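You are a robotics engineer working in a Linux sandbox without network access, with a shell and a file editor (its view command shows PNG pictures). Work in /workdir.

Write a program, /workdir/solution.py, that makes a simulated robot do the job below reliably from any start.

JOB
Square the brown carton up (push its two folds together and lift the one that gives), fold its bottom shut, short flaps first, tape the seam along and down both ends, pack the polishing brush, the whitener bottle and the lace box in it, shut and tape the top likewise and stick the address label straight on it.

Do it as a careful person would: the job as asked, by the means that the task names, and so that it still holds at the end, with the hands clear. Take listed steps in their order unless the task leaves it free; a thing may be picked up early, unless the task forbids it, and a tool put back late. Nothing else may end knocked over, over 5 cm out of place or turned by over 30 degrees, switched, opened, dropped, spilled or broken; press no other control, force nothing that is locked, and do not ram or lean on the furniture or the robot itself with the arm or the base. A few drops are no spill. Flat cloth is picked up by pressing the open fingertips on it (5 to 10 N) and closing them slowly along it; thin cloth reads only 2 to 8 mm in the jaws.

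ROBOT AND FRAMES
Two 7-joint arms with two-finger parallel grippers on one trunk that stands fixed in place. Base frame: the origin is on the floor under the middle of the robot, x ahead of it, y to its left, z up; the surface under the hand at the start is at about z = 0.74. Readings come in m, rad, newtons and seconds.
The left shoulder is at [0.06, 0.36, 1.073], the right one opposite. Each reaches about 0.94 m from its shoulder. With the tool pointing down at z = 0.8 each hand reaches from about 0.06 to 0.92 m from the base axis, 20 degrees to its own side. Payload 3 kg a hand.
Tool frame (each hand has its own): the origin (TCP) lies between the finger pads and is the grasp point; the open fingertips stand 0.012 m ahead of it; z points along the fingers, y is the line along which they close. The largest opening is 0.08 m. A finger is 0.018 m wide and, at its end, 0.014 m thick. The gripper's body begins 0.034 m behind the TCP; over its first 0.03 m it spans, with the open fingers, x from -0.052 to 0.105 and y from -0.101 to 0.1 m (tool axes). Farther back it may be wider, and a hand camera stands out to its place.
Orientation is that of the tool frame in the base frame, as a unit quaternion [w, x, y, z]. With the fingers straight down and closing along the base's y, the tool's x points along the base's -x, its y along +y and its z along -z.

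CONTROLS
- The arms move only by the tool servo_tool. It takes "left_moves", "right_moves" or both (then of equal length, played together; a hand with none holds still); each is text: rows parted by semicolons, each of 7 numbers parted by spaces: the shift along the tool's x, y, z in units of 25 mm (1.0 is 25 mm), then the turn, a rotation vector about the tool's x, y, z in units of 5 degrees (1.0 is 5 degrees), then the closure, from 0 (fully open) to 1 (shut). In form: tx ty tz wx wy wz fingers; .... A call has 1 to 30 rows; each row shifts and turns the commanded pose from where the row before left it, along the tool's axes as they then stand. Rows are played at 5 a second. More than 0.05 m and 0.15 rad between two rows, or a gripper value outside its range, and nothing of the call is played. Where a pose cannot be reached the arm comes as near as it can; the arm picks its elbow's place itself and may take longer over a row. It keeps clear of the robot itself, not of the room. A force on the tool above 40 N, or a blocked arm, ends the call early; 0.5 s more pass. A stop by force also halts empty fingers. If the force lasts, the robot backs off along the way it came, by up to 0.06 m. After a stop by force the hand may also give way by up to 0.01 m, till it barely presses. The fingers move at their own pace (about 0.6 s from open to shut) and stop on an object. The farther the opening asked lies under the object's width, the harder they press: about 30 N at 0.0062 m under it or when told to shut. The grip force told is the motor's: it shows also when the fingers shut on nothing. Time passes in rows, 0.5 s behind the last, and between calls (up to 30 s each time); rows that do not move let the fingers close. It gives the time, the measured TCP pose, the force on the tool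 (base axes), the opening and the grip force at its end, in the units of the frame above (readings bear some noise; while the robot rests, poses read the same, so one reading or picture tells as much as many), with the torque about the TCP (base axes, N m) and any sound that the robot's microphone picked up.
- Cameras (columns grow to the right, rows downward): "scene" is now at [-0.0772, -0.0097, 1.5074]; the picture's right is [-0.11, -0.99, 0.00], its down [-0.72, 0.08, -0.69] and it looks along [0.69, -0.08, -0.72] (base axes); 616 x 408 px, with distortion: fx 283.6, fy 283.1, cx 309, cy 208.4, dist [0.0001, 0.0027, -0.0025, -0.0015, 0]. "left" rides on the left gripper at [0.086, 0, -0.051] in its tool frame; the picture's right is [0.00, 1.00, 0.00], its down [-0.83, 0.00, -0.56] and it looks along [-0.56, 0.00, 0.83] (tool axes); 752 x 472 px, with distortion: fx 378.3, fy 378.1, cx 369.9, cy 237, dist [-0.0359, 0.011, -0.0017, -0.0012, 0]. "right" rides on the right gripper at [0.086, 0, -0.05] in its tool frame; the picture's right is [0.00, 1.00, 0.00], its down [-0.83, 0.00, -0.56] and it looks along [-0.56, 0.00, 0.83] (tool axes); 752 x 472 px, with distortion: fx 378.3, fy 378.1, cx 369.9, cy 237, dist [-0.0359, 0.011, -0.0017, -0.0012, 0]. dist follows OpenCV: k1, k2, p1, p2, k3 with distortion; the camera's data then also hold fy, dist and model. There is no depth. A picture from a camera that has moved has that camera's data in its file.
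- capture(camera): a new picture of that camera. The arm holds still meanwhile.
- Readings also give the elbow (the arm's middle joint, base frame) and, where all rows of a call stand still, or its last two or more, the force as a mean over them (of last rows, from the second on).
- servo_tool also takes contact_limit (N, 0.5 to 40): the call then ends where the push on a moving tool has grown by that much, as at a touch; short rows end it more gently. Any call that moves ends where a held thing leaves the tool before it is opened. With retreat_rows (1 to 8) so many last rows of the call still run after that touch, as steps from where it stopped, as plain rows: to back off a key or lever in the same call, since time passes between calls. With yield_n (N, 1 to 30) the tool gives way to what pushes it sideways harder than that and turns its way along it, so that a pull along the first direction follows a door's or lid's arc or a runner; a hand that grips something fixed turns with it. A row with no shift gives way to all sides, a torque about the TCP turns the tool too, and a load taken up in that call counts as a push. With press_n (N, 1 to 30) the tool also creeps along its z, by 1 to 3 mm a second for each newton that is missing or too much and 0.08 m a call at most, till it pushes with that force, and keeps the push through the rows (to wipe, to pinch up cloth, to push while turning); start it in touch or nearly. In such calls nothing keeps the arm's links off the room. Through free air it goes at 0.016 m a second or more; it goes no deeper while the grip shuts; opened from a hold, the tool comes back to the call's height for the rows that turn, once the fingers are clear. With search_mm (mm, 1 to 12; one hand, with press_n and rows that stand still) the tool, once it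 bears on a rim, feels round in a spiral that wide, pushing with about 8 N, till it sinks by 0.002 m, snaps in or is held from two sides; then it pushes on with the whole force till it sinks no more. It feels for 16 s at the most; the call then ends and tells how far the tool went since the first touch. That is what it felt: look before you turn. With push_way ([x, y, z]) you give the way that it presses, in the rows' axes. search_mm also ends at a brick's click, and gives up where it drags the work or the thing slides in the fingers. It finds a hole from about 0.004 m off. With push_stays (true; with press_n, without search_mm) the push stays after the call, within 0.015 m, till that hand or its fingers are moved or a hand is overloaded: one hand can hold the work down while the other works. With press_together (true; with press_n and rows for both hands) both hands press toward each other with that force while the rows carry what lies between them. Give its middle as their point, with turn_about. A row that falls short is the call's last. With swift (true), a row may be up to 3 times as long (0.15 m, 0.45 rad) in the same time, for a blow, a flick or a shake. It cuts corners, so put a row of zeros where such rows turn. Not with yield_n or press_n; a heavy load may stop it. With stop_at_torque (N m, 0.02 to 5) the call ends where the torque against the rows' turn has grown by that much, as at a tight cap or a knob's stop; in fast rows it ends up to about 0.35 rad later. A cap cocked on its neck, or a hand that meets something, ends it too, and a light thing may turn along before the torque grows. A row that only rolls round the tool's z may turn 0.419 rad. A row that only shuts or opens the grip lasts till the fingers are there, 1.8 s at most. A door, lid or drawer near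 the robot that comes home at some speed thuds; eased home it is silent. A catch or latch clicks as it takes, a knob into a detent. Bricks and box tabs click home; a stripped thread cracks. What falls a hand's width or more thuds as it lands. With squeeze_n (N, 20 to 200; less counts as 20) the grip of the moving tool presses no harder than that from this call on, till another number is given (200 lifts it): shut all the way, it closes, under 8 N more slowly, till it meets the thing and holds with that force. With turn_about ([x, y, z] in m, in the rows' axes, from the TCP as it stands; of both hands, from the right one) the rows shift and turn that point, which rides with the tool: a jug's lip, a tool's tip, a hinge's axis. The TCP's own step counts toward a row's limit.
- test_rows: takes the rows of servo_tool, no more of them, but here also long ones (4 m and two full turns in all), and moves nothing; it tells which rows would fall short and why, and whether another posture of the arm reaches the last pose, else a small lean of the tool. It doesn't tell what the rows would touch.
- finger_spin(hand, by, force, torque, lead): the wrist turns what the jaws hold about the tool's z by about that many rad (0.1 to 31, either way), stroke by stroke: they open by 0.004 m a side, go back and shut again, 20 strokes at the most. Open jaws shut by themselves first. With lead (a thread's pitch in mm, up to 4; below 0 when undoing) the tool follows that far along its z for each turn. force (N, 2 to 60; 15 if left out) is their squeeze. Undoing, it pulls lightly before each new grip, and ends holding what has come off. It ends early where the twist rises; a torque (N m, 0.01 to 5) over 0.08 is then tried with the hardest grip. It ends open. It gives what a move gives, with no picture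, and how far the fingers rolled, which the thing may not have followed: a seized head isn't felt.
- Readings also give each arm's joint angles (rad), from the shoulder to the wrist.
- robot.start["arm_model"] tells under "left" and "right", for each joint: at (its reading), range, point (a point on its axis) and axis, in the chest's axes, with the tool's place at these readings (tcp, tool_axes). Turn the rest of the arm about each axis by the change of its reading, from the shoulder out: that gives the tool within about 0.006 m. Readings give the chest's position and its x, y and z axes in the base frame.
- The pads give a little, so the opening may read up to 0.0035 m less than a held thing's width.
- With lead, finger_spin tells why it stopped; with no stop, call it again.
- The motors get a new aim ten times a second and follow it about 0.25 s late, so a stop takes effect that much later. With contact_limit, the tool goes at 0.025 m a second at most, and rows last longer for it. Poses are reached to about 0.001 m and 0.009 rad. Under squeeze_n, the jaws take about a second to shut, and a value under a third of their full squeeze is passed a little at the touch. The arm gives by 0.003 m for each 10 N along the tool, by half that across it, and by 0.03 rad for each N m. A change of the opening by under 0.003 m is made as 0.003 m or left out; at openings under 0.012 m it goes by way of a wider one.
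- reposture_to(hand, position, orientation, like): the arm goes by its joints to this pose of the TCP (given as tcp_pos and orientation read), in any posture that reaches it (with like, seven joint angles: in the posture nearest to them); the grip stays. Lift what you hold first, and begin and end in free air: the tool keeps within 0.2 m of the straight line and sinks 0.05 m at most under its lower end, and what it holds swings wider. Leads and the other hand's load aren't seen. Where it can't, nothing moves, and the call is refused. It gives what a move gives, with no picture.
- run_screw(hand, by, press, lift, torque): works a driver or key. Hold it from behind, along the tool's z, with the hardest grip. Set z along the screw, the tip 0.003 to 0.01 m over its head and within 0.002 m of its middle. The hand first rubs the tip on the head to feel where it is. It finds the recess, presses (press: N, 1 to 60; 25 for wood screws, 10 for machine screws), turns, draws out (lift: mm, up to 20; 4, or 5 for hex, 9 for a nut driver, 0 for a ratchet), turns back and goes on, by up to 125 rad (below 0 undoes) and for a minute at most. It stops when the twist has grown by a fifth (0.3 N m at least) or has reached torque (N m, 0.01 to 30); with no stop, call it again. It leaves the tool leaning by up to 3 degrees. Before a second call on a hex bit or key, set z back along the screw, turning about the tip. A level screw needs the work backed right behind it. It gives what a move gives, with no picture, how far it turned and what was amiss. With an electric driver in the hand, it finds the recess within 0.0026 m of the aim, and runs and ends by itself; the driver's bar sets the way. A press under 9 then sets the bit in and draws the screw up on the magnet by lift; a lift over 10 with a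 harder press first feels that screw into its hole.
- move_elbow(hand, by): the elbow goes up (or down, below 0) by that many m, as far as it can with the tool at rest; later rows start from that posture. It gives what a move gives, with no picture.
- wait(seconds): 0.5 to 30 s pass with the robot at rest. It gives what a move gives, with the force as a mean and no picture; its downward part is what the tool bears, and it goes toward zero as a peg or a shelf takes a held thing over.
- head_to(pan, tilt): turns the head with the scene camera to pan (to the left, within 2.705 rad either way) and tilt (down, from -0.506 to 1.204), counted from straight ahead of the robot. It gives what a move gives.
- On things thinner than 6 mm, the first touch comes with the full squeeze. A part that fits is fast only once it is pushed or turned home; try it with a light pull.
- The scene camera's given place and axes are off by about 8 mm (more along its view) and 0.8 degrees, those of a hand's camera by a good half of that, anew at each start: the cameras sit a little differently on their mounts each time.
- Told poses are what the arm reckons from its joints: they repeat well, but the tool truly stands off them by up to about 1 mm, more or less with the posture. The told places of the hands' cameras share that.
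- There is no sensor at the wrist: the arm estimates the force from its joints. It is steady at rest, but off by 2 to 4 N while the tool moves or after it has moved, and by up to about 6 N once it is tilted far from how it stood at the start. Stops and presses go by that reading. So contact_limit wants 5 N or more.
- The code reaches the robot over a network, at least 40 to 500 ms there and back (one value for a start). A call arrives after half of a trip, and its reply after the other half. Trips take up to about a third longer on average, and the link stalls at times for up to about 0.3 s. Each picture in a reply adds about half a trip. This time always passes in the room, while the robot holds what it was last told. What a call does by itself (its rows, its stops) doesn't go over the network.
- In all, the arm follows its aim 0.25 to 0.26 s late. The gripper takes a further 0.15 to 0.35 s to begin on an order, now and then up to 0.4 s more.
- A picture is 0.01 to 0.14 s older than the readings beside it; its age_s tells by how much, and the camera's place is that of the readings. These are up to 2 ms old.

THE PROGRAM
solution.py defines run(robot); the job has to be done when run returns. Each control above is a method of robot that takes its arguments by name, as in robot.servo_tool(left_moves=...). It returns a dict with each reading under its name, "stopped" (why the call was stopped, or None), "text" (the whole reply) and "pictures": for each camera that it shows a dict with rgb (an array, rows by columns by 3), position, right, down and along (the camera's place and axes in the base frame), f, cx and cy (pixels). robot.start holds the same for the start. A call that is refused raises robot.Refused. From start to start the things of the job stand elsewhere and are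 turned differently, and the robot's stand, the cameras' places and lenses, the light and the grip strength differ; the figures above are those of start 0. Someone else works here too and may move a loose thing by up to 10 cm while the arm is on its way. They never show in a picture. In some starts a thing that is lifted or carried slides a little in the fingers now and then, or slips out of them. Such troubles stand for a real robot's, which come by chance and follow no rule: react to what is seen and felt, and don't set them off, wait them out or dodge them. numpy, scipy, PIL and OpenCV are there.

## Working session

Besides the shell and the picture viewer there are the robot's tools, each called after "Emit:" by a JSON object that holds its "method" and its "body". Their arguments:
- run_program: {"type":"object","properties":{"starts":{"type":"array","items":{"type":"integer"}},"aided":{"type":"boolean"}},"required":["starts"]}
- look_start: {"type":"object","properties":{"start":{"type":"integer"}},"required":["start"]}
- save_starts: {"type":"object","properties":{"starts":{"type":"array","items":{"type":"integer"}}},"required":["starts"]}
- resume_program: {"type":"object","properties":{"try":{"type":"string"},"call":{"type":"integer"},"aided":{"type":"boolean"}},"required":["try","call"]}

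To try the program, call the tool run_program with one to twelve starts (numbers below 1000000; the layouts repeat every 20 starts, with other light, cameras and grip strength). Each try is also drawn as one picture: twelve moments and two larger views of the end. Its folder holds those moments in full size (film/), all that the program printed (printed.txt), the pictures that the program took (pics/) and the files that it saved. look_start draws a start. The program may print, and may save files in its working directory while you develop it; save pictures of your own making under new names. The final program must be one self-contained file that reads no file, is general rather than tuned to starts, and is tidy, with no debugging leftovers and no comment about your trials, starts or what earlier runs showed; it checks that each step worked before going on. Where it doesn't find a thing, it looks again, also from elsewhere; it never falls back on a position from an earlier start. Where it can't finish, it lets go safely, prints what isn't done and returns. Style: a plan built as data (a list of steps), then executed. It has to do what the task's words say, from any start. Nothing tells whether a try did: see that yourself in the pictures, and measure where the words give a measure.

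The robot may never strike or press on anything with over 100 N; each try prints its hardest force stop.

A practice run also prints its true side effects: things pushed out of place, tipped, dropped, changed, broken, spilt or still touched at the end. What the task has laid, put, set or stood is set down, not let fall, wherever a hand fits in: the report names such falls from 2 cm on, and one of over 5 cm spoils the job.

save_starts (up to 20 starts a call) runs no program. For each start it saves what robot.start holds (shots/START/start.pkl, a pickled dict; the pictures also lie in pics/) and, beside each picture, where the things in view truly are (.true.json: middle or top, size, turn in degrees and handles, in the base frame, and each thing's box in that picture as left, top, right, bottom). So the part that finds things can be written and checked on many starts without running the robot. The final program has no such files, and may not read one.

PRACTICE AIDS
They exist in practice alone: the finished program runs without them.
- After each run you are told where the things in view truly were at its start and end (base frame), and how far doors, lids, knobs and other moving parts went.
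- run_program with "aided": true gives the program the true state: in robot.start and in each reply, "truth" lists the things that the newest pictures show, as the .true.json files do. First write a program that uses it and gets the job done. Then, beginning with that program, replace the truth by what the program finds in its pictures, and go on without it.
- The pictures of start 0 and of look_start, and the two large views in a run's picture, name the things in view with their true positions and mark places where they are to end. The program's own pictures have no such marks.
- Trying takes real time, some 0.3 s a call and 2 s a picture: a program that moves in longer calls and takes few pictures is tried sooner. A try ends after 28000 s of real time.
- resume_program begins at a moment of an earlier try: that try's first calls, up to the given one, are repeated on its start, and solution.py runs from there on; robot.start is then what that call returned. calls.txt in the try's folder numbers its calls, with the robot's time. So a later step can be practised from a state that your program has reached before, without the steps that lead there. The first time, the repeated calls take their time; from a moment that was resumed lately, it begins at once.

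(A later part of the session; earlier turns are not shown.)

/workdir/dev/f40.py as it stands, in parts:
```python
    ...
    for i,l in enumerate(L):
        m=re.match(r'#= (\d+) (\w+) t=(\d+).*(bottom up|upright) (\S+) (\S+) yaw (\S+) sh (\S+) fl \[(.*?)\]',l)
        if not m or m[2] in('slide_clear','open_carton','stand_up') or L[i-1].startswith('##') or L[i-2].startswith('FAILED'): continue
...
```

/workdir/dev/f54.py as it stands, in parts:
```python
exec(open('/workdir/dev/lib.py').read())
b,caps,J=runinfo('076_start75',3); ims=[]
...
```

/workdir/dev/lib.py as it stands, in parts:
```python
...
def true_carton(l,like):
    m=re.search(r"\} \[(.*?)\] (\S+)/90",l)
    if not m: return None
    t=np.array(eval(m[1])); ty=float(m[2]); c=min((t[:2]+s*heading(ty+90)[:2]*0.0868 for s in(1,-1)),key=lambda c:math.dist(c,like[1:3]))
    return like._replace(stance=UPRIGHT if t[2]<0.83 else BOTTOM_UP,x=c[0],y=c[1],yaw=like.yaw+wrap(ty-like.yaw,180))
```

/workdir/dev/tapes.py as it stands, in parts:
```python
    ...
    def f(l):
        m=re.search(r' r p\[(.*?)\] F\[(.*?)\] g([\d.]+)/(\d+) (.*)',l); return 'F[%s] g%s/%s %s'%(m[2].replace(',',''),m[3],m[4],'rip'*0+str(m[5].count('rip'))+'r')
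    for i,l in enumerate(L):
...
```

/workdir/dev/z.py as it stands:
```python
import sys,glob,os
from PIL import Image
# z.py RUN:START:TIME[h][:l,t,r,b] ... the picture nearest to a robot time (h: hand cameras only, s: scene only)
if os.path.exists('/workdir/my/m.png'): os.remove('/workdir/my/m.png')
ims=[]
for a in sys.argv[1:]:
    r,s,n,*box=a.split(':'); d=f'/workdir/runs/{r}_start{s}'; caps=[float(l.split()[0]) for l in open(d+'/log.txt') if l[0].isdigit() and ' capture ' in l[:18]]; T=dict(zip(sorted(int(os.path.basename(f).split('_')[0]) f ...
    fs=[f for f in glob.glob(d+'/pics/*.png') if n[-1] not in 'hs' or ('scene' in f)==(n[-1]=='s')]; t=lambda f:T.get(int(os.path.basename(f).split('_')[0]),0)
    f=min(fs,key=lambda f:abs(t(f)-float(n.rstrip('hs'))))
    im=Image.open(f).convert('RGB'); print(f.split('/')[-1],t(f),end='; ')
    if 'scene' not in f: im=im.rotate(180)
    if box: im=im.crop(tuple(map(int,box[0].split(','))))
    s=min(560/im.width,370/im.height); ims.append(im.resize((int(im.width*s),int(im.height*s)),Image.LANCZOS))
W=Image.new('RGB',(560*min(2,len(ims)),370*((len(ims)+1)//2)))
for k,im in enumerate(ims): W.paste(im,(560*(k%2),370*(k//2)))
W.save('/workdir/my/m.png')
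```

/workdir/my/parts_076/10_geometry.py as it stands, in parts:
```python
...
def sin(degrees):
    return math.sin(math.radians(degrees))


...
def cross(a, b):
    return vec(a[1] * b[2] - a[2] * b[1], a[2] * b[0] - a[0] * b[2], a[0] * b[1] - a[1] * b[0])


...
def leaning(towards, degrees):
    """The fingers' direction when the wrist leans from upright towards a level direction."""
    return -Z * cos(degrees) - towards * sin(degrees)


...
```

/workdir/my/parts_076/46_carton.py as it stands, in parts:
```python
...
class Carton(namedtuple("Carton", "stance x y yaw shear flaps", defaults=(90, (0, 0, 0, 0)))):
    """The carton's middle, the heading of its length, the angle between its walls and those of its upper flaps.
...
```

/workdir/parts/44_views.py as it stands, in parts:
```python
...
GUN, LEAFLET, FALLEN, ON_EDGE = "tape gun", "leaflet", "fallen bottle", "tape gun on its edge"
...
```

View /workdir/my/m.png

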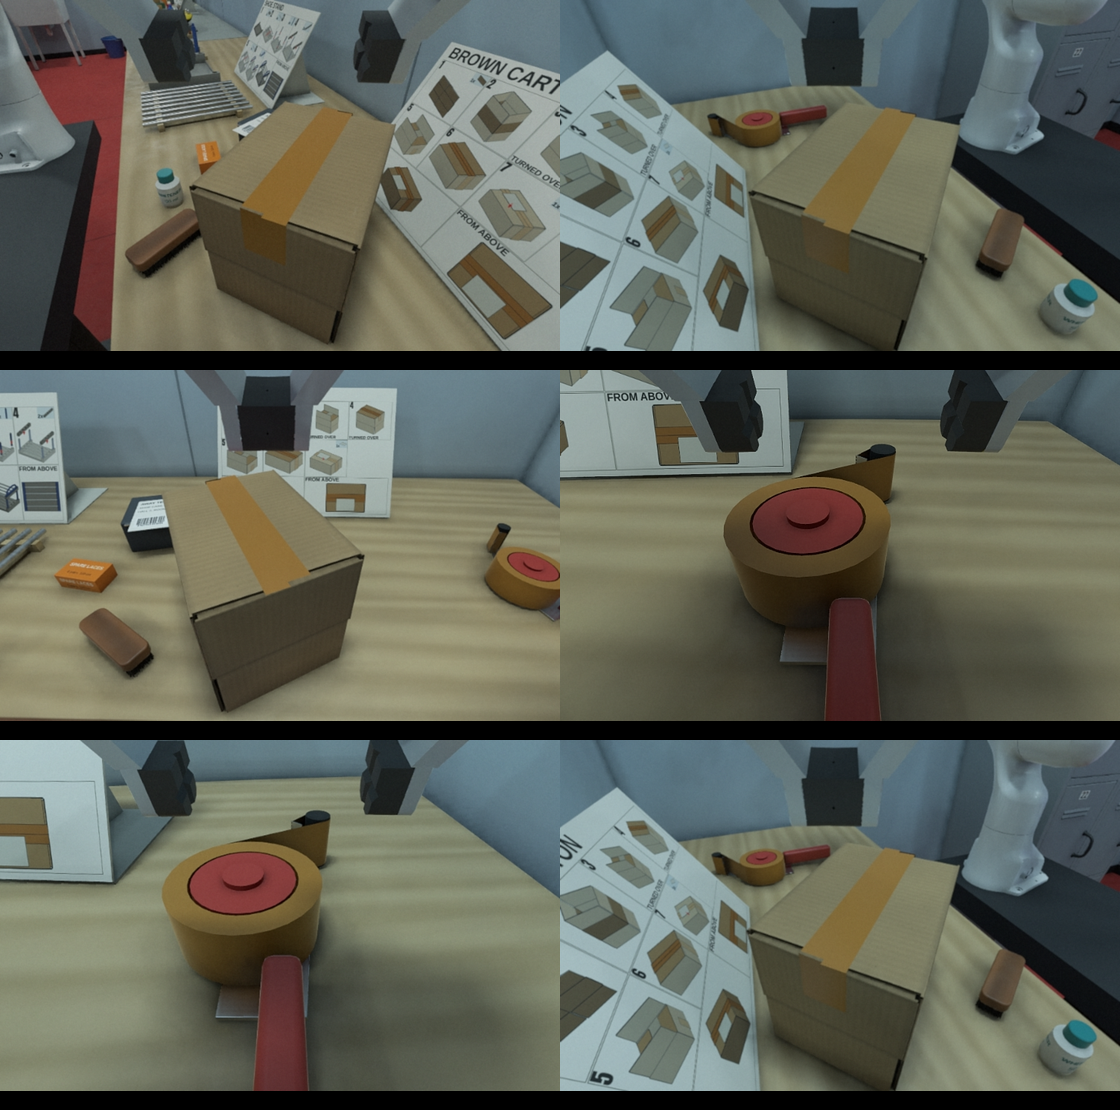

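```bash
cd /workdir; sed -n 1,5p runs/083_start95/calls.txt; grep -n capture runs/083_start95/calls.txt | sed -n 40,46p; ls runs/083_start95/pics | sed -n 1,200p | grep png | tr '\n' ' '; cat dev/lib.py; cat parts/44_views.py
```

```text
1 1.9 s reposture_to
2 4.5 s reposture_to
3 5.6 s head_to
4 5.7 s capture
5 7.3 s reposture_to
376:376 756.7 s capture
381:381 765.0 s capture
382:382 765.6 s capture
392:392 782.8 s capture
399:399 802.6 s capture
403:403 809.4 s capture
404:404 810.1 s capture
000_left.png 000_right.png 000_scene.png 005_scene.png 011_left.png 013_left.png 016_left.png 022_right.png 024_right.png 027_right.png 029_scene.png 039_scene.png 054_scene.png 061_scene.png 076_scene.png 081_scene.png 092_scene.png 099_scene.png 111_scene.png 120_scene.png 131_scene.png 139_scene.png 150_scene.png 156_scene.png 165_scene.png 172_scene.png 173_right.png 185_scene.png 261_scene.png 262_scene.png 266_scene.png 272_scene.png 273_right.png 284_scene.png 358_scene.png 360_right.png 363_left.png 371_scene.png 386_scene.png 390_scene.png 391_left.png 401_scene.png 410_scene.png 415_scene.png 416_right.png 426_scene.png 433_scene.png 437_scene.png 438_left.png 447_scene.png 455_scene.png 462_scene.png 473_scene.png 480_scene.png 489_scene.png 493_scene.png 494_right.png 503_scene.png 570_scene.png 572_right.png 576_left.png 581_scene.png 592_scene.png 600_scene.png 601_scene.png 602_scene.png 603_scene.png 608_scene.png 622_scene.png 623_scene.png import pickle,json,glob,sys,time
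exec(''.join(open(f).read() for f in sorted(glob.glob('/workdir/parts/[0-8]*.py'))))
np.set_printoptions(precision=3,suppress=True,linewidth=220)
_r=open('/workdir/dev/run.py').read()
exec(_r[_r.index('def cs('):_r.index('def save(')])
def truth(s):
    T={}
    for f in glob.glob(f'/workdir/shots/{s%20}/pics/*.true.json'):
        for t in json.load(open(f))['things']: T[t['name'].replace('red ','')]=t
    return T
def loadview(f,mounts=None):
    p,m,b=pickle.load(open(f,'rb')); p['rgb']=cv2.imdecode(p['rgb'],1)
    cam='scene' if p['rgb'].shape[1]<700 else ('left' if np.linalg.norm(b[0][8:8+40]-p['position'],axis=1).min()<0.03 else 'right')
    v=View(p,mounts[cam] if mounts else m,b); v.name=cam
    K=np.array([[p['f'],0,p['cx']],[0,p['fy'],p['cy']],[0,0,1]]); v.rgb=cv2.undistort(p['rgb'],K,np.array(p['dist']))
    return v
def state(run,k): return unplain(eval(open(glob.glob(f'/workdir/runs/{run}*/state%02d.txt'%k)[0]).read())['bench'])
def up(v,z): return cv2.resize(v.rgb,None,fx=z,fy=z,interpolation=cv2.INTER_CUBIC)
def px(q,z): return ((q+.5)*z-.5).round().astype(np.int32)
def draw(v,im,c,z,col=(0,255,0)):
    for q in v.project(edge_pieces(v,c)[0](c)): cv2.line(im,tuple(px(q[0],z)),tuple(px(q[-1],z)),col)
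def sheet(ims,cols):
    h=max(i.shape[0] for i in ims); w=max(i.shape[1] for i in ims); W=np.zeros((h*((len(ims)+cols-1)//cols),w*cols,3),np.uint8)
    for k,i in enumerate(ims): W[h*(k//cols):h*(k//cols)+i.shape[0],w*(k%cols):w*(k%cols)+i.shape[1]]=i
    cv2.imwrite('/workdir/my/m.png',W[...,::-1])
class Fake:
    def __init__(s,d): s.start=d
def scene(s):
    b=Bench(Fake(pickle.load(open(f'/workdir/shots/{s}/start.pkl','rb')))); vars(b).update(unplain(pickle.load(open('/workdir/my/scenes.pkl','rb'))[s])); return b
import re
def runinfo(run,k):
    """bench at state k, list of (time, view file, truth carton line), joints by time"""
    s=int(run.split('start')[1]); b=scene(s%20); st=eval(open(f'/workdir/runs/{run}/state%02d.txt'%k).read()); vars(b).update(unplain(st['bench']))
    b.planner.arms={h:Arm(st['model'][h],np.array([0,0,1.073])) for h in HANDS}
    L=open(f'/workdir/runs/{run}/log.txt').read().split('\n'); caps=[l for i,l in enumerate(L) if re.match(r'[\d.]+ capture',l) and not L[i-1].startswith('FAILED')]
    J={float(l.split()[1]):eval(l.split(' ',2)[2]) for l in open(f'/workdir/runs/{run}/joints.txt') if 'None' not in l}
    return b,[(float(l.split()[0]),f,l) for f,l in zip(sorted(glob.glob(f'/workdir/runs/{run}/view*.pkl'))[::-1],caps[::-1])][::-1],J
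def true_carton(l,like):
    m=re.search(r"\} \[(.*?)\] (\S+)/90",l)
    if not m: return None
    t=np.array(eval(m[1])); ty=float(m[2]); c=min((t[:2]+s*heading(ty+90)[:2]*0.0868 for s in(1,-1)),key=lambda c:math.dist(c,like[1:3]))
    return like._replace(stance=UPRIGHT if t[2]<0.83 else BOTTOM_UP,x=c[0],y=c[1],yaw=like.yaw+wrap(ty-like.yaw,180))

# ---------------------------------------------------------------- pictures

class View:
    """An undistorted picture with its camera's place, the colours relative to the table's, and what the arms hide."""

    def __init__(self, picture, mount, balls):
        self.mount = mount
        self.told_place = np.array(picture["position"])
        self.told_axes = np.column_stack([picture[axis] for axis in ("right", "down", "along")])
        self.focus = vec(picture["f"], picture.get("fy", picture["f"]))
        self.centre = vec(picture["cx"], picture["cy"])
        K = np.array([[self.focus[0], 0, self.centre[0]], [0, self.focus[1], self.centre[1]], [0, 0, 1]])
        rgb = cv2.undistort(np.asarray(picture["rgb"], np.float32), K, np.array(picture.get("dist", np.zeros(5))))
        self.size = np.array(rgb.shape[1::-1])
        red, green, blue = np.moveaxis(np.log(cv2.GaussianBlur(rgb, (0, 0), 0.8) + 8), 2, 0)
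        colour = np.dstack([green, red - green, blue - green])
        self.rays = self.ray(np.dstack(np.meshgrid(*(np.arange(n) for n in self.size))))
        self.arm_depth = self.depth_of(*balls)
        wood = (np.abs(colour - vec(4.9, 0.1, -0.35)) < vec(1.1, 0.22, 0.26)).all(2) & (self.arm_depth > 2)
        self.colour = (colour - (np.median(colour[wood], 0) if wood.any() else 0)).astype(np.float32)
        redness = self.colour[..., 1] - 0.5 * self.colour[..., 2]
        self.tone = np.dstack([2 * np.exp(self.colour[..., 0] / 2), 2.5 * redness])
        self.redness = cv2.GaussianBlur(redness, (0, 0), 1.2)

    def camera(self):
        """The camera's place and axes, set right by what is known of its mount."""
        return (self.told_place + self.told_axes @ self.mount[:3],
                self.told_axes @ cv2.Rodrigues(self.mount[3:].copy())[0])

    def ray(self, pixels):
        flat = (pixels - self.centre) / self.focus
        rays = np.concatenate([flat, np.ones_like(flat[..., :1])], -1) @ self.camera()[1].T
        return rays / np.linalg.norm(rays, axis=-1, keepdims=True)

    def project(self, points):
        place, axes = self.camera()
        own = (points - place) @ axes
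        return own[..., :2] / np.maximum(own[..., 2:], 0.01) * self.focus + self.centre

    def on_level(self, rays, z):
        place = self.camera()[0]
        return place + rays * (z - place[2]) / np.minimum(rays[..., 2:], -1e-3)

    def depth_of(self, centres, radii):
        """For each pixel, how far away the nearest of the balls is."""
        offsets = centres - self.camera()[0]
        far = np.linalg.norm(offsets, axis=1)
        apart = far > radii + 0.035
        offsets, far, radii = offsets[apart], far[apart], radii[apart] + 0.004 + 0.012 * far[apart]
        hit = self.rays[2::4, 2::4] @ offsets.T > np.sqrt(far ** 2 - radii ** 2)
        return cv2.resize(np.where(hit, far - radii, 9).min(2, initial=9), self.size, interpolation=cv2.INTER_NEAREST)

    def sample(self, image, pixels):
        flat = pixels.reshape(len(pixels), -1, 2).astype(np.float32)
        values = cv2.remap(image.astype(np.float32, copy=False), flat, None, cv2.INTER_LINEAR)
        return values.reshape(pixels.shape[:-1] + image.shape[2:])

    def shows(self, points):
        """Whether points lie in the picture and in front of the arms."""
        depth = self.sample(cv2.erode(self.arm_depth, np.ones((3, 3))), self.project(points))
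        return depth > np.linalg.norm(points - self.camera()[0], axis=-1)


# ---------------------------------------------------------------- the loose things

Kind = namedtuple("Kind", "parts colour yaws")
Sighting = namedtuple("Sighting", "pose view outline patch match seen")


def prism(x, y, length, width, low, high, rounding=0.0):
    """The corners of an upright block or cylinder that stands on the table, in its thing's axes."""
    corners = [vec(x + np.sign(cos(a)) * (length / 2 - rounding), y + np.sign(sin(a)) * (width / 2 - rounding), 0)
               + rounding * heading(a) for a in (np.arange(7.5, 360, 15) if rounding else range(45, 360, 90))]
    return np.array([corner + (TABLE + z) * Z for corner in corners for z in (low, high)])


def on_edge(points):
    """Points of the tape gun when it rests on its roller and its handle's end."""
    return (points - vec(-0.152, -0.028, TABLE + 0.03)) @ (turn(Y, -6.5) @ turn(X, 90)).T + vec(-0.152, 0, TABLE)


def white(light, red, blue):
    return (light > np.maximum(-0.35, cv2.dilate(light, np.ones((7, 7))) - 0.5)) & (blue > 0.11) & (abs(red + 0.11) < 0.14)


def orange(light, red, blue):
    glare = (light > 0) & (red > -0.05) & (red + blue > 0.11)
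    return (red > 0.17) & (red - blue > 0.38) | glare


def brown(light, red, blue):
    return (red + 0.5 * blue > 0.085) & (red < 0.4) & (blue > -0.13) & (red > 0.02)


def crimson(light, red, blue):
    return (red > 0.36) & (blue > -0.12) | (red > 0.1) & (blue > 0.14)


def teal(light, red, blue):
    return red < -0.3


BRUSH, BOTTLE, BOX, LABEL = "polishing brush", "whitener bottle", "lace box", "address label"
GUN, LEAFLET, FALLEN, ON_EDGE = "tape gun", "leaflet", "fallen bottle", "tape gun on its edge"
GOODS = (BOX, BRUSH, BOTTLE)
UPSET = {BOTTLE: FALLEN, GUN: ON_EDGE}
SYMMETRY = {BOX: 180, BRUSH: 180, BOTTLE: 0.01, LABEL: 180, GUN: 360, FALLEN: 360}
HALF_TURN, FULL_TURN = range(-90, 90, 30), range(0, 360, 30)
FALLEN_CAP = vec(0.028, 0, TABLE + 0.021)
HANDLE = prism(-0.087, -0.017, 0.129, 0.02, 0.016, 0.044, 0.004)
KINDS = {
    BOX: Kind([prism(0, 0, 0.085, 0.048, 0.001, 0.03)], orange, HALF_TURN),
    BRUSH: Kind([prism(0, 0, 0.118, 0.041, 0.021, 0.035, 0.011)], brown, HALF_TURN),
    BOTTLE: Kind([prism(0, 0, 0.028, 0.028, 0.0555, 0.071, 0.014)], teal, (0,)),
    GUN: Kind([prism(0.036, 0.0095, 0.074, 0.074, 0.0535, 0.0545, 0.037), HANDLE], crimson, FULL_TURN),
    ON_EDGE: Kind([on_edge(part) for part in (prism(0.036, 0.011, 0.104, 0.104, 0.006, 0.054, 0.052), HANDLE,
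                                              prism(0.115, -0.0495, 0.076, 0.024, 0.006, 0.054, 0.012))],
                  lambda *colour: crimson(*colour) | orange(*colour), FULL_TURN),
    LABEL: Kind([prism(0, 0, 0.114, 0.076, 0.0745, 0.075)], white, (-30, 0, 30)),
    LEAFLET: Kind([np.array([(x, y, z) for y in (-0.21, 0.21) for x, z in ((0, TABLE), (0.1, 1.03))])], white, (0,)),
    FALLEN: Kind([np.array([(x, r * cos(a), FALLEN_CAP[2] + r * sin(a)) for a in FULL_TURN
                            for x, r in ((-0.0355, 0.0205), (0.015, 0.0205), (0.0355, 0.014))])],
                 lambda *colour: white(*colour) | teal(*colour), FULL_TURN),
}
ON_ITS_SIDE = {
    BOX: Kind([prism(0, 0, 0.085, 0.03, 0.001, 0.048)], orange, HALF_TURN),
    BRUSH: Kind([prism(0, 0, 0.118, 0.037, 0.002, 0.038, 0.008)], lambda *colour: brown(*colour) | (colour[0] < -0.8), HALF_TURN),
}


def posed(points, pose):
    """Points of a thing that stands at (x, y, yaw)."""
    return points @ turn(Z, pose[2]).T + vec(pose[0], pose[1], 0)


def hulls(view, kind, pose):
    flat = [view.project(posed(part, pose)) for part in kind.parts]
    return [points[cv2.convexHull(points.astype(np.float32), returnPoints=False)[:, 0]] for points in flat]


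def misfit(view, kind, pose, outline):
    """How many pixels the outline lies outside of the thing, less an even spread that blur accounts for."""
    distances = []
    for hull in hulls(view, kind, pose):
        sides = np.roll(hull, -1, 0) - hull
        normals = sides[:, ::-1] * (1, -1) / (np.linalg.norm(sides, axis=1, keepdims=True) + 1e-9)
        distances.append((outline @ normals.T - (hull * normals).sum(1)).max(1))
    distances = np.min(distances, 0)
    return distances - np.clip(np.average(distances, weights=1 / (1 + (distances / 2) ** 4)), -1.5, 1.5)


def shape_of(view, outlines):
    mask = np.zeros(view.arm_depth.shape, np.uint8)
    for outline in outlines:
        cv2.fillConvexPoly(mask, np.clip(outline, -5000, 5000).round().astype(np.int32), 1)
    return mask > 0


def outlines_of(mask):
    return [c[:, 0] for c in cv2.findContours(mask.astype(np.uint8), cv2.RETR_EXTERNAL, cv2.CHAIN_APPROX_NONE)[0]]


def grown(mask, by=1):
    return cv2.dilate(mask.astype(np.uint8), np.ones((2 * by + 1, 2 * by + 1))) > 0


def agreement(view, kind, pose, patch, free):
    """How well a thing at a pose matches a patch of the picture, and how much of it would be in sight."""
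    shapes = hulls(view, kind, pose)
    model = shape_of(view, shapes) & free
    return ((model & grown(patch) | patch & grown(model)).sum() / (1 + (model | patch).sum()),
            model.sum() / (1 + sum(cv2.contourArea(shape.astype(np.float32)) for shape in shapes)))


def sightings(view, kind, free):
    """Every patch of the kind's colour in the free part of a picture, with the pose that fits it, the best first."""
    inner = cv2.erode(free.astype(np.uint8), np.ones((5, 5)), borderValue=0)
    mask = cv2.morphologyEx((kind.colour(*np.moveaxis(view.colour, 2, 0)) & free).astype(np.uint8),
                            cv2.MORPH_CLOSE, np.ones((3, 3)))
    mask = cv2.morphologyEx(mask, cv2.MORPH_OPEN, np.ones((3, 3)))
    corners = np.concatenate(kind.parts)
    middle, reach = corners.mean(0), np.linalg.norm(np.ptp(corners, axis=0)[:2])
    patches = [outline for outline in outlines_of(mask) if len(outline) > 14]
    places = np.array([view.on_level(view.ray(patch.mean(0)), middle[2]) for patch in patches])
    found = []
    for patch, place in zip(patches, places):
        if len(kind.parts) == 1:
            group = outlines_of(shape_of(view, [cv2.convexHull(patch)]))
        else:
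            group = [p for p, other in zip(patches, places) if np.linalg.norm(other - place) < 0.7 * reach]
        outline = np.concatenate(group)
        spread = view.on_level(view.ray(outline), middle[2])
        outline = outline[inner[outline[:, 1], outline[:, 0]] > 0].astype(float)
        if len(outline) < 12 or not 0.4 < np.linalg.norm(np.ptp(spread, axis=0)) / reach < 2.6:
            continue
        outline = outline[::1 + len(outline) // 90]
        fits = [least_squares(lambda xy: misfit(view, kind, (*xy, yaw), outline), (spread.mean(0) - turn(Z, yaw) @ middle)[:2],
                              x_scale=0.01, loss="soft_l1", max_nfev=8) for yaw in kind.yaws]
        fit, yaw = min(zip(fits, kind.yaws), key=lambda tried: tried[0].cost)
        pose = (*fit.x, yaw)
        for loss in ("soft_l1", "cauchy"):
            pose = least_squares(lambda pose: misfit(view, kind, pose, outline), pose, x_scale=(0.01, 0.01, 10), loss=loss,
                                 max_nfev=15).x
        pose[2] = wrap(pose[2])
        filled = (cv2.fillPoly(np.zeros_like(mask), group, 1) > 0) & free
        found.append(Sighting(pose, view, outline, filled, *agreement(view, kind, pose, filled, free)))
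    return sorted(found, key=lambda s: -s.match * min(1, s.seen + 0.2))


def bare_wood(view, xs, ys):
    """For a grid of points at the table's height, whether they show bare wood and whether they show at all."""
    grid = np.stack(np.broadcast_arrays(xs[:, None], ys, TABLE), -1)
    light, red, blue = np.moveaxis(view.sample(view.colour, view.project(grid)), 2, 0)
    shown = view.shows(grid)
    return (light > -0.45) & (np.abs(red) < 0.12) & (np.abs(blue) < 0.1) & shown, shown


def table_top(view):
    """The table, from where its wood begins ahead of the robot and ends to the right."""
    xs, ys = np.arange(0.1, 1.3, 0.004), np.arange(0.3, -1.4, -0.01)
    wood, shown = bare_wood(view, xs, ys)
    ahead = ys > -0.45
    rows = np.flatnonzero(wood[:, ahead].sum(1) > 0.5 * np.maximum(shown[:, ahead].sum(1), 20))
    if not len(rows):
        raise Trouble("the table is not to be seen")
    front = xs[rows[0]]
    deep = (xs > front + 0.25) & (xs < front + 0.6)
    right = ys[np.flatnonzero(wood[deep].sum(0) > 0.3 * np.maximum(shown[deep].sum(0), 10))[-1]]
    return upright_block((front + 0.34, right + 1.0), 0, 0.68, 2.0, TABLE - 0.04, TABLE)


def other_work(view, edge, beyond):
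    """A low block over whatever covers the table to the left of the job's things."""
    xs, ys = edge + np.arange(0.05, 0.35, 0.005), beyond + np.arange(0.07, 0.5, 0.003)
    wood, shown = bare_wood(view, xs, ys)
    covered = np.flatnonzero(wood.sum(0) < 0.5 * np.maximum(shown.sum(0), 10))
    return upright_block((edge + 0.22, ys[covered.min(initial=len(ys) - 1)] + 0.39), 0, 0.4, 0.8, TABLE, TABLE + 0.03)


def calibrate(seen, mounts):
    """Adjusts the cameras' mounts so that all sightings of each thing agree. Gives the things' poses."""
    names = list(seen)
    spread = np.concatenate([np.repeat((0.006, 0.01) if camera == "scene" else (0.003, 0.005), 3) for camera in mounts])

    def residuals(numbers):
        for mount, values in zip(mounts.values(), numbers[:18].reshape(3, 6)):
            mount[:] = values
        misses = [misfit(s.view, KINDS[name], pose, s.outline) for name, pose in zip(names, numbers[18:].reshape(-1, 3))
                  for s in seen[name]]
        return np.concatenate([numbers[:18] / spread]
                              + [np.sign(m) * np.sqrt(np.log1p(m ** 2) * 20 / len(m)) for m in misses])

    numbers = np.concatenate([np.zeros(18)] + [np.median([s.pose for s in seen[name]], 0) for name in names])
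    scale = np.concatenate([spread, np.tile((0.005, 0.005, 3), len(names))])
    numbers = least_squares(residuals, numbers, x_scale=scale, max_nfev=40, ftol=1e-4).x
    residuals(numbers)
    return dict(zip(names, numbers[18:].reshape(-1, 3)))
```

```bash
cd /workdir; for s in 95 99; do echo == $s; awk '/^## 3 tape_seam/{n++} n==1' runs/083_start$s/log.txt | grep -E "capture|heard|FAILED|#=" | sed -E 's/l p\[[^]]*\] (F\[[^]]*\]) g[^ ]*/l \1/' | cut -c1-230 | head -14; done; python3 dev/z.py 083:95:489s:200,60,480,290 083:99:562s:250,20,530,250
```

```text
== 95
347.4 capture {'camera': 'scene'}  [0.404, -0.141, 0.876] -129.0/90 RBF=93 BBF=50 FBF=47 LBF=94 LW=88
347.4 capture {'camera': 'right'}  [0.404, -0.141, 0.876] -129.0/90 FBF=47 LW=88
367.6 capture {'camera': 'scene'}  [0.404, -0.141, 0.876] -129.0/90 LBF=94 FBF=47 LW=88 BBF=50 RBF=93 GUN [0.608, -0.032, 1.114] 86
489.2 capture {'camera': 'scene'}  [0.403, -0.142, 0.876] -128.0/90 RBF=93 BBF=54 FBF=54
FAILED 3 tape_seam t=489 Trouble('the tape does not hold the seam') ['tape_seam:2272']
489.2 capture {'camera': 'scene'}  [0.403, -0.142, 0.876] -128.0/90 RBF=93 BBF=54 FBF=54
#= 3 tape_seam t=489 real 220 cpu 4 bottom up 0.4708 -0.1988 yaw -127.8 sh 87.2 fl [50. 88. 54. 89.] | [0.403, -0.142, 0.876] -128.0/90 RBF=93 BBF=54 FBF=54 
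493.4 capture {'camera': 'scene'}  [0.403, -0.142, 0.876] -128.0/90 RBF=93 BBF=54 FBF=54
#= 3 need t=493 real 0 cpu 0 bottom up 0.4711 -0.1988 yaw -127.9 sh 87.4 fl [50. 87. 54. 90.] | [0.403, -0.142, 0.876] -128.0/90 RBF=93 BBF=54 FBF=54 
#= 3 make_room t=493 real 1 cpu 1 bottom up 0.4711 -0.1988 yaw -127.9 sh 87.4 fl [50. 87. 54. 90.] | [0.403, -0.142, 0.876] -128.0/90 RBF=93 BBF=54 FBF=54 
== 99
424.5 capture {'camera': 'scene'}  [0.618, -0.444, 0.876] 5.0/90 FBF=47 RBF=94 LBF=93 LW=88 BBF=52
424.5 capture {'camera': 'right'}  [0.618, -0.444, 0.876] 5.0/90 FBF=47 RBF=94 LBF=93 LW=88 BBF=52
441.8 capture {'camera': 'scene'}  [0.618, -0.444, 0.876] 5.0/90 RBF=94 BBF=52 FBF=47 LBF=93 LW=88 GUN [0.825, -0.342, 1.115] 86
561.6 capture {'camera': 'scene'}  [0.631, -0.44, 0.876] 6.0/90 LBF=93 FBF=54 LW=91 BBF=54
FAILED 3 tape_seam t=562 Trouble('the tape does not hold the seam') ['tape_seam:2272']
561.6 capture {'camera': 'scene'}  [0.631, -0.44, 0.876] 6.0/90 LBF=93 FBF=54 LW=91 BBF=54
#= 3 tape_seam t=562 real 202 cpu 5 bottom up 0.6184 -0.3543 yaw 5.0 sh 92.2 fl [54. 89. 51. 88.] | [0.631, -0.44, 0.876] 6.0/90 LBF=93 FBF=54 LW=91 BBF=54 
565.7 capture {'camera': 'scene'}  [0.631, -0.44, 0.876] 6.0/90 LBF=93 FBF=54 LW=91 BBF=54
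#= 3 need t=566 real 0 cpu 0 bottom up 0.6194 -0.3546 yaw 5.1 sh 92.3 fl [55. 89. 52. 88.] | [0.631, -0.44, 0.876] 6.0/90 LBF=93 FBF=54 LW=91 BBF=54 
596.1 capture {'camera': 'scene'}  [0.631, -0.44, 0.876] 6.0/90 LBF=93 FBF=54 BBF=54 LW=91
619.7 capture {'camera': 'scene'}  [0.617, -0.443, 0.876] 5.0/90 FBF=54 LBF=93 LW=88 BBF=53
#= 3 make_room t=620 real 63 cpu 19 bottom up 0.6107 -0.3565 yaw 3.6 sh 89.4 fl [54. 89. 52. 88.] | [0.617, -0.443, 0.876] 5.0/90 FBF=54 LBF=93 LW=88 BBF=53 
262_scene.png 489.2; 271_scene.png 561.6; 
```

View /workdir/my/m.png

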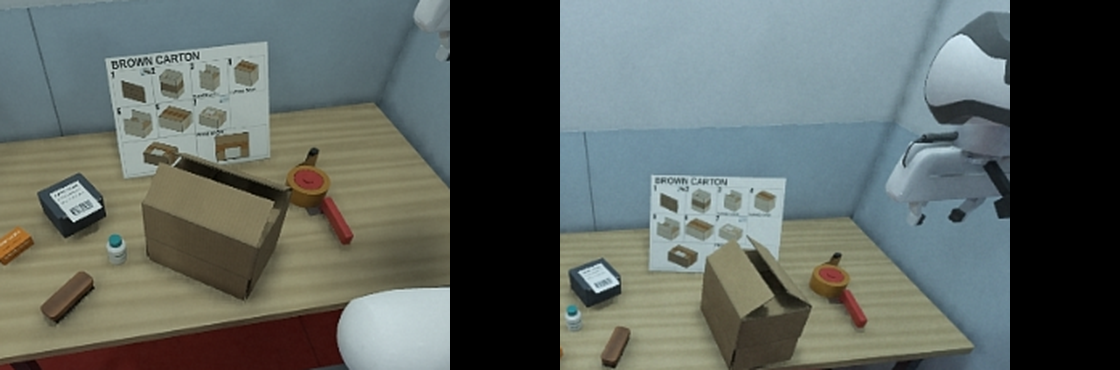

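```bash
cd /workdir; cat parts/10_geometry.py | sed -n 1,122p; cat > dev/f50.py <<'E'
exec(open('/workdir/dev/lib.py').read())
for d in sorted(glob.glob('/workdir/runs/%s_*'%sys.argv[1])):
    L=open(d+'/log.txt').read().split('\n'); last=None; carton=None
    for i,l in enumerate(L):
        if l.startswith('#='):
            m=re.search(r'(bottom up|upright) (\S+) (\S+) yaw (\S+)',l)
            if m: carton=Carton(m[1],float(m[2]),float(m[3]),float(m[4]))
        if ' GUN ' in l and 'FAILED' not in L[i-1]:
            t=true_carton(l.replace('}  [','} ['),carton); m=re.search(r'GUN (\[.*?\]) (\S+)',l)
            if t is None: continue
            g=np.array(eval(m[1])); tilt=float(m[2]); way=-np.sign((g-t.middle)@t.along); travel=way*t.along
            n=cross(leaning(travel,0),leaning(travel,90))
            lat=(g-t.middle)@n
            seg=list(itertools.takewhile(lambda x:not x.startswith('#='),L[i:]))
            rips=[x.count('rip') for x in seg if 'heard' in x and 'rip' in x]
            F=re.findall(r'g2\d\.\d/(\d+)',' '.join(seg))
            lean=re.findall(r"r p\[(.*?)\]",L[i-2])
            print(d[-7:],l.split()[0],'F',F[0],'tilt',tilt,'centre lat %.1f roller lat %.1f'%(1000*lat,1000*(lat+0.142*sin(90-tilt))),'est err lat %.1f yaw %.1f'%(1000*(carton.middle-t.middle)@n,carton.yaw-t.yaw),rips,'FAIL' if any('FAILED' in x for x in seg) else '')
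E
python3 dev/f50.py 083
```

```text
import heapq
import itertools
import math
from collections import namedtuple
from functools import partial

import cv2
import numpy as np
from scipy.optimize import least_squares
from scipy.spatial.transform import Rotation

HANDS = ("left", "right")
OTHER = {"left": "right", "right": "left"}
TABLE = 0.74
TIP = 0.012
OPEN = 0.08
STIFFNESS = 2500
GENTLE, FIRM = 20, 200
X, Y, Z = np.eye(3)
CAMERA = np.array([0.086, 0, -0.05])

Pose = namedtuple("Pose", "p R gap")
Block = namedtuple("Block", "centre axes half")


class Trouble(Exception):
    """A step did not work out."""


# ---------------------------------------------------------------- geometry

def vec(*values):
    return np.array(values, float)


def unit(v):
    return np.asarray(v, float) / np.linalg.norm(v)


def sin(degrees):
    return math.sin(math.radians(degrees))


def cos(degrees):
    return math.cos(math.radians(degrees))


def heading(degrees):
    return vec(cos(degrees), sin(degrees), 0)


def bearing(v):
    return math.degrees(math.atan2(v[1], v[0]))


def wrap(degrees, period=360):
    return (degrees + period / 2) % period - period / 2


def cross(a, b):
    return vec(a[1] * b[2] - a[2] * b[1], a[2] * b[0] - a[0] * b[2], a[0] * b[1] - a[1] * b[0])


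def turn(axis, degrees):
    """The matrix of a turn about a unit axis."""
    K = np.array([[0, -axis[2], axis[1]], [axis[2], 0, -axis[0]], [-axis[1], axis[0], 0]])
    return np.eye(3) + sin(degrees) * K + (1 - cos(degrees)) * K @ K


def tool_axes(fingers, camera):
    """The tool's axes with the fingers along one direction and the camera towards another."""
    z = unit(fingers)
    x = unit(camera - z * (camera @ z))
    return np.column_stack([x, cross(z, x), z])


def leaning(towards, degrees):
    """The fingers' direction when the wrist leans from upright towards a level direction."""
    return -Z * cos(degrees) - towards * sin(degrees)


def placed(point, R, own, gap):
    """The pose that brings a point of the tool (own, in its axes) to a point of the room."""
    return Pose(point - R @ own, R, gap)


def shifted(pose, by, gap=None):
    return Pose(pose.p + by, pose.R, pose.gap if gap is None else gap)


def alike(a, b):
    return math.dist(a.p, b.p) < 0.01 and np.trace(a.R.T @ b.R) > 2.99


def upright_block(xy, yaw, length, width, low, high):
    return Block(vec(xy[0], xy[1], (low + high) / 2), turn(Z, yaw), vec(length, width, high - low) / 2)


def lowered(block, by):
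    return block._replace(centre=block.centre - by * Z)


def points_of(block):
    return block.centre + (np.array(list(itertools.product(np.linspace(-1, 1, 5), repeat=3))) * block.half) @ block.axes.T


def clearance(centres, radii, blocks):
    """The least distance from balls (... x m x 3) to any of the blocks."""
    least = np.full(centres.shape[:-2], 1.0)
    for block in blocks:
        out = np.abs((centres - block.centre) @ block.axes) - block.half
        inside = np.minimum(np.maximum(np.maximum(out[..., 0], out[..., 1]), out[..., 2]), 0)
        np.maximum(out, 0, out=out)
        least = np.minimum(least, (np.sqrt(np.einsum("...i,...i", out, out)) + inside - radii).min(-1))
    return least


def between(a, ra, b, rb):
    """The least distance between two sets of balls."""
    square = (a * a).sum(-1)[..., :, None] + (b * b).sum(-1)[..., None, :] - 2 * a @ b.swapaxes(-1, -2)
    return (np.sqrt(np.maximum(square, 0)) - ra[:, None] - rb).min((-1, -2))

start82 322.2 F 36 tilt 86.0 centre lat 6.2 roller lat 16.1 est err lat 1.4 yaw -0.8 [2, 1, 1, 3, 2, 1, 1] FAIL
start82 484.9 F 36 tilt 86.0 centre lat 2.7 roller lat 12.6 est err lat 0.7 yaw -0.2 [1, 1, 2] FAIL
start82 661.4 F 36 tilt 86.0 centre lat 1.9 roller lat 11.8 est err lat 1.3 yaw 0.0 [2, 2, 3, 2, 1, 1, 1] FAIL
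start82 837.0 F 37 tilt 86.0 centre lat 4.9 roller lat 14.8 est err lat 0.3 yaw -0.7 [] FAIL
start82 1016.7 F 36 tilt 86.0 centre lat 2.8 roller lat 12.7 est err lat 0.4 yaw -0.5 [1, 1, 1] FAIL
start82 1190.1 F 36 tilt 86.0 centre lat 2.8 roller lat 12.7 est err lat 0.3 yaw -0.4 [2, 2, 3, 2, 1, 1, 2] FAIL
start82 1840.9 F 36 tilt 86.0 centre lat 0.9 roller lat 10.8 est err lat 0.6 yaw 0.1 [1, 2, 1, 3, 2, 1, 1, 3] 
start83 470.8 F 40 tilt 86.0 centre lat -2.3 roller lat 7.7 est err lat 0.4 yaw 1.2 [2, 1, 3, 2, 1, 1] 
start83 952.3 F 40 tilt 86.0 centre lat 1.9 roller lat 11.8 est err lat 1.2 yaw 0.5 [1, 2, 1, 3, 2, 1, 2] 
start85 336.6 F 29 tilt 86.0 centre lat 0.9 roller lat 10.8 est err lat 0.6 yaw 0.3 [2, 1, 1, 4, 2, 1, 1, 2] 
start85 929.3 F 29 tilt 86.0 centre lat -0.7 roller lat 9.2 est err lat -0.0 yaw 0.5 [1, 3, 1, 3, 2, 1, 2] 
start86 357.3 F 22 tilt 86.0 centre lat 3.8 roller lat 13.7 est err lat 0.1 yaw -0.8 [1, 1, 2, 3, 2, 1, 1] 
start86 840.0 F 22 tilt 86.0 centre lat 0.4 roller lat 10.3 est err lat 0.3 yaw 0.1 [1, 1, 1, 1, 3, 2, 1, 1, 2] 
start88 483.1 F 21 tilt 89.0 centre lat -2.0 roller lat 0.5 est err lat -1.3 yaw 0.2 [1, 1, 2, 3, 2, 1, 1, 2] 
start88 1054.2 F 21 tilt 89.0 centre lat -2.8 roller lat -0.4 est err lat 0.2 yaw 0.5 [1, 2, 1, 1, 4, 2, 1, 2] 
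start89 345.6 F 22 tilt 89.0 centre lat -1.2 roller lat 1.3 est err lat 2.2 yaw 0.5 [2, 1, 1, 3, 2, 1, 1, 2] 
start89 824.3 F 22 tilt 88.0 centre lat -2.5 roller lat 2.4 est err lat 2.2 yaw 1.1 [1, 2, 1, 1, 1, 3, 2, 1, 3] 
start91 353.1 F 42 tilt 86.0 centre lat 3.2 roller lat 13.1 est err lat 2.1 yaw 0.2 [2, 1, 3, 2] FAIL
start91 524.5 F 42 tilt 86.0 centre lat 1.3 roller lat 11.2 est err lat 1.5 yaw 0.4 [2, 1, 3, 2, 1] FAIL
start91 697.8 F 42 tilt 86.0 centre lat 2.0 roller lat 11.9 est err lat 1.1 yaw 0.4 [2, 1, 3, 2] FAIL
start91 870.3 F 42 tilt 86.0 centre lat 2.9 roller lat 12.8 est err lat 1.3 yaw 0.1 [2, 1, 1, 3, 2, 1, 1] 
start91 1446.9 F 42 tilt 86.0 centre lat 3.8 roller lat 13.7 est err lat 1.2 yaw -0.1 [3] FAIL
start91 1595.4 F 42 tilt 86.0 centre lat 6.1 roller lat 16.0 est err lat 2.1 yaw -0.8 [] FAIL
start91 1749.8 F 42 tilt 86.0 centre lat 4.7 roller lat 14.6 est err lat 1.3 yaw -0.7 [1, 2] FAIL
start91 1952.2 F 41 tilt 86.0 centre lat 5.3 roller lat 15.2 est err lat 1.4 yaw -0.7 [1, 1, 1, 1, 2] FAIL
start91 2101.1 F 42 tilt 86.0 centre lat 0.6 roller lat 10.5 est err lat 1.6 yaw 0.6 [1, 2, 2, 3, 1, 1, 1, 2] 
start93 332.7 F 22 tilt 89.0 centre lat -4.0 roller lat -1.5 est err lat -0.1 yaw 1.0 [1, 1, 2, 3, 2, 1, 1, 2] 
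start93 818.3 F 21 tilt 89.0 centre lat -2.3 roller lat 0.2 est err lat 0.6 yaw 0.4 [1, 1, 1, 1, 3, 2, 1, 1, 3] 
start94 393.2 F 42 tilt 86.0 centre lat 2.2 roller lat 12.1 est err lat -1.4 yaw -0.3 [2, 1, 3, 2, 1, 1, 2] 
start94 861.3 F 42 tilt 86.0 centre lat -0.6 roller lat 9.3 est err lat -1.8 yaw -0.1 [1, 2, 1, 4, 2, 1, 2] 
start95 367.6 F 32 tilt 86.0 centre lat 3.1 roller lat 13.0 est err lat 1.6 yaw 0.3 [] FAIL
start95 521.3 F 32 tilt 86.0 centre lat 2.8 roller lat 12.7 est err lat 1.8 yaw 0.1 [2, 2, 3, 2, 1, 1, 2] 
start95 953.7 F 32 tilt 86.0 centre lat 0.5 roller lat 10.4 est err lat 1.4 yaw 0.5 [1, 3, 1, 3, 2, 1, 1, 2] 
start98 344.3 F 40 tilt 86.0 centre lat 4.0 roller lat 13.9 est err lat 2.8 yaw 0.1 [2, 1, 1, 3, 2, 1, 1] 
start98 864.1 F 40 tilt 86.0 centre lat 0.3 roller lat 10.2 est err lat 2.8 yaw 1.1 [1, 2, 1, 4, 2, 1, 2] 
start99 441.8 F 31 tilt 86.0 centre lat 3.2 roller lat 13.1 est err lat -0.4 yaw -0.9 [] FAIL
start99 652.0 F 31 tilt 86.0 centre lat 6.4 roller lat 16.3 est err lat 0.1 yaw -1.4 [] FAIL
```

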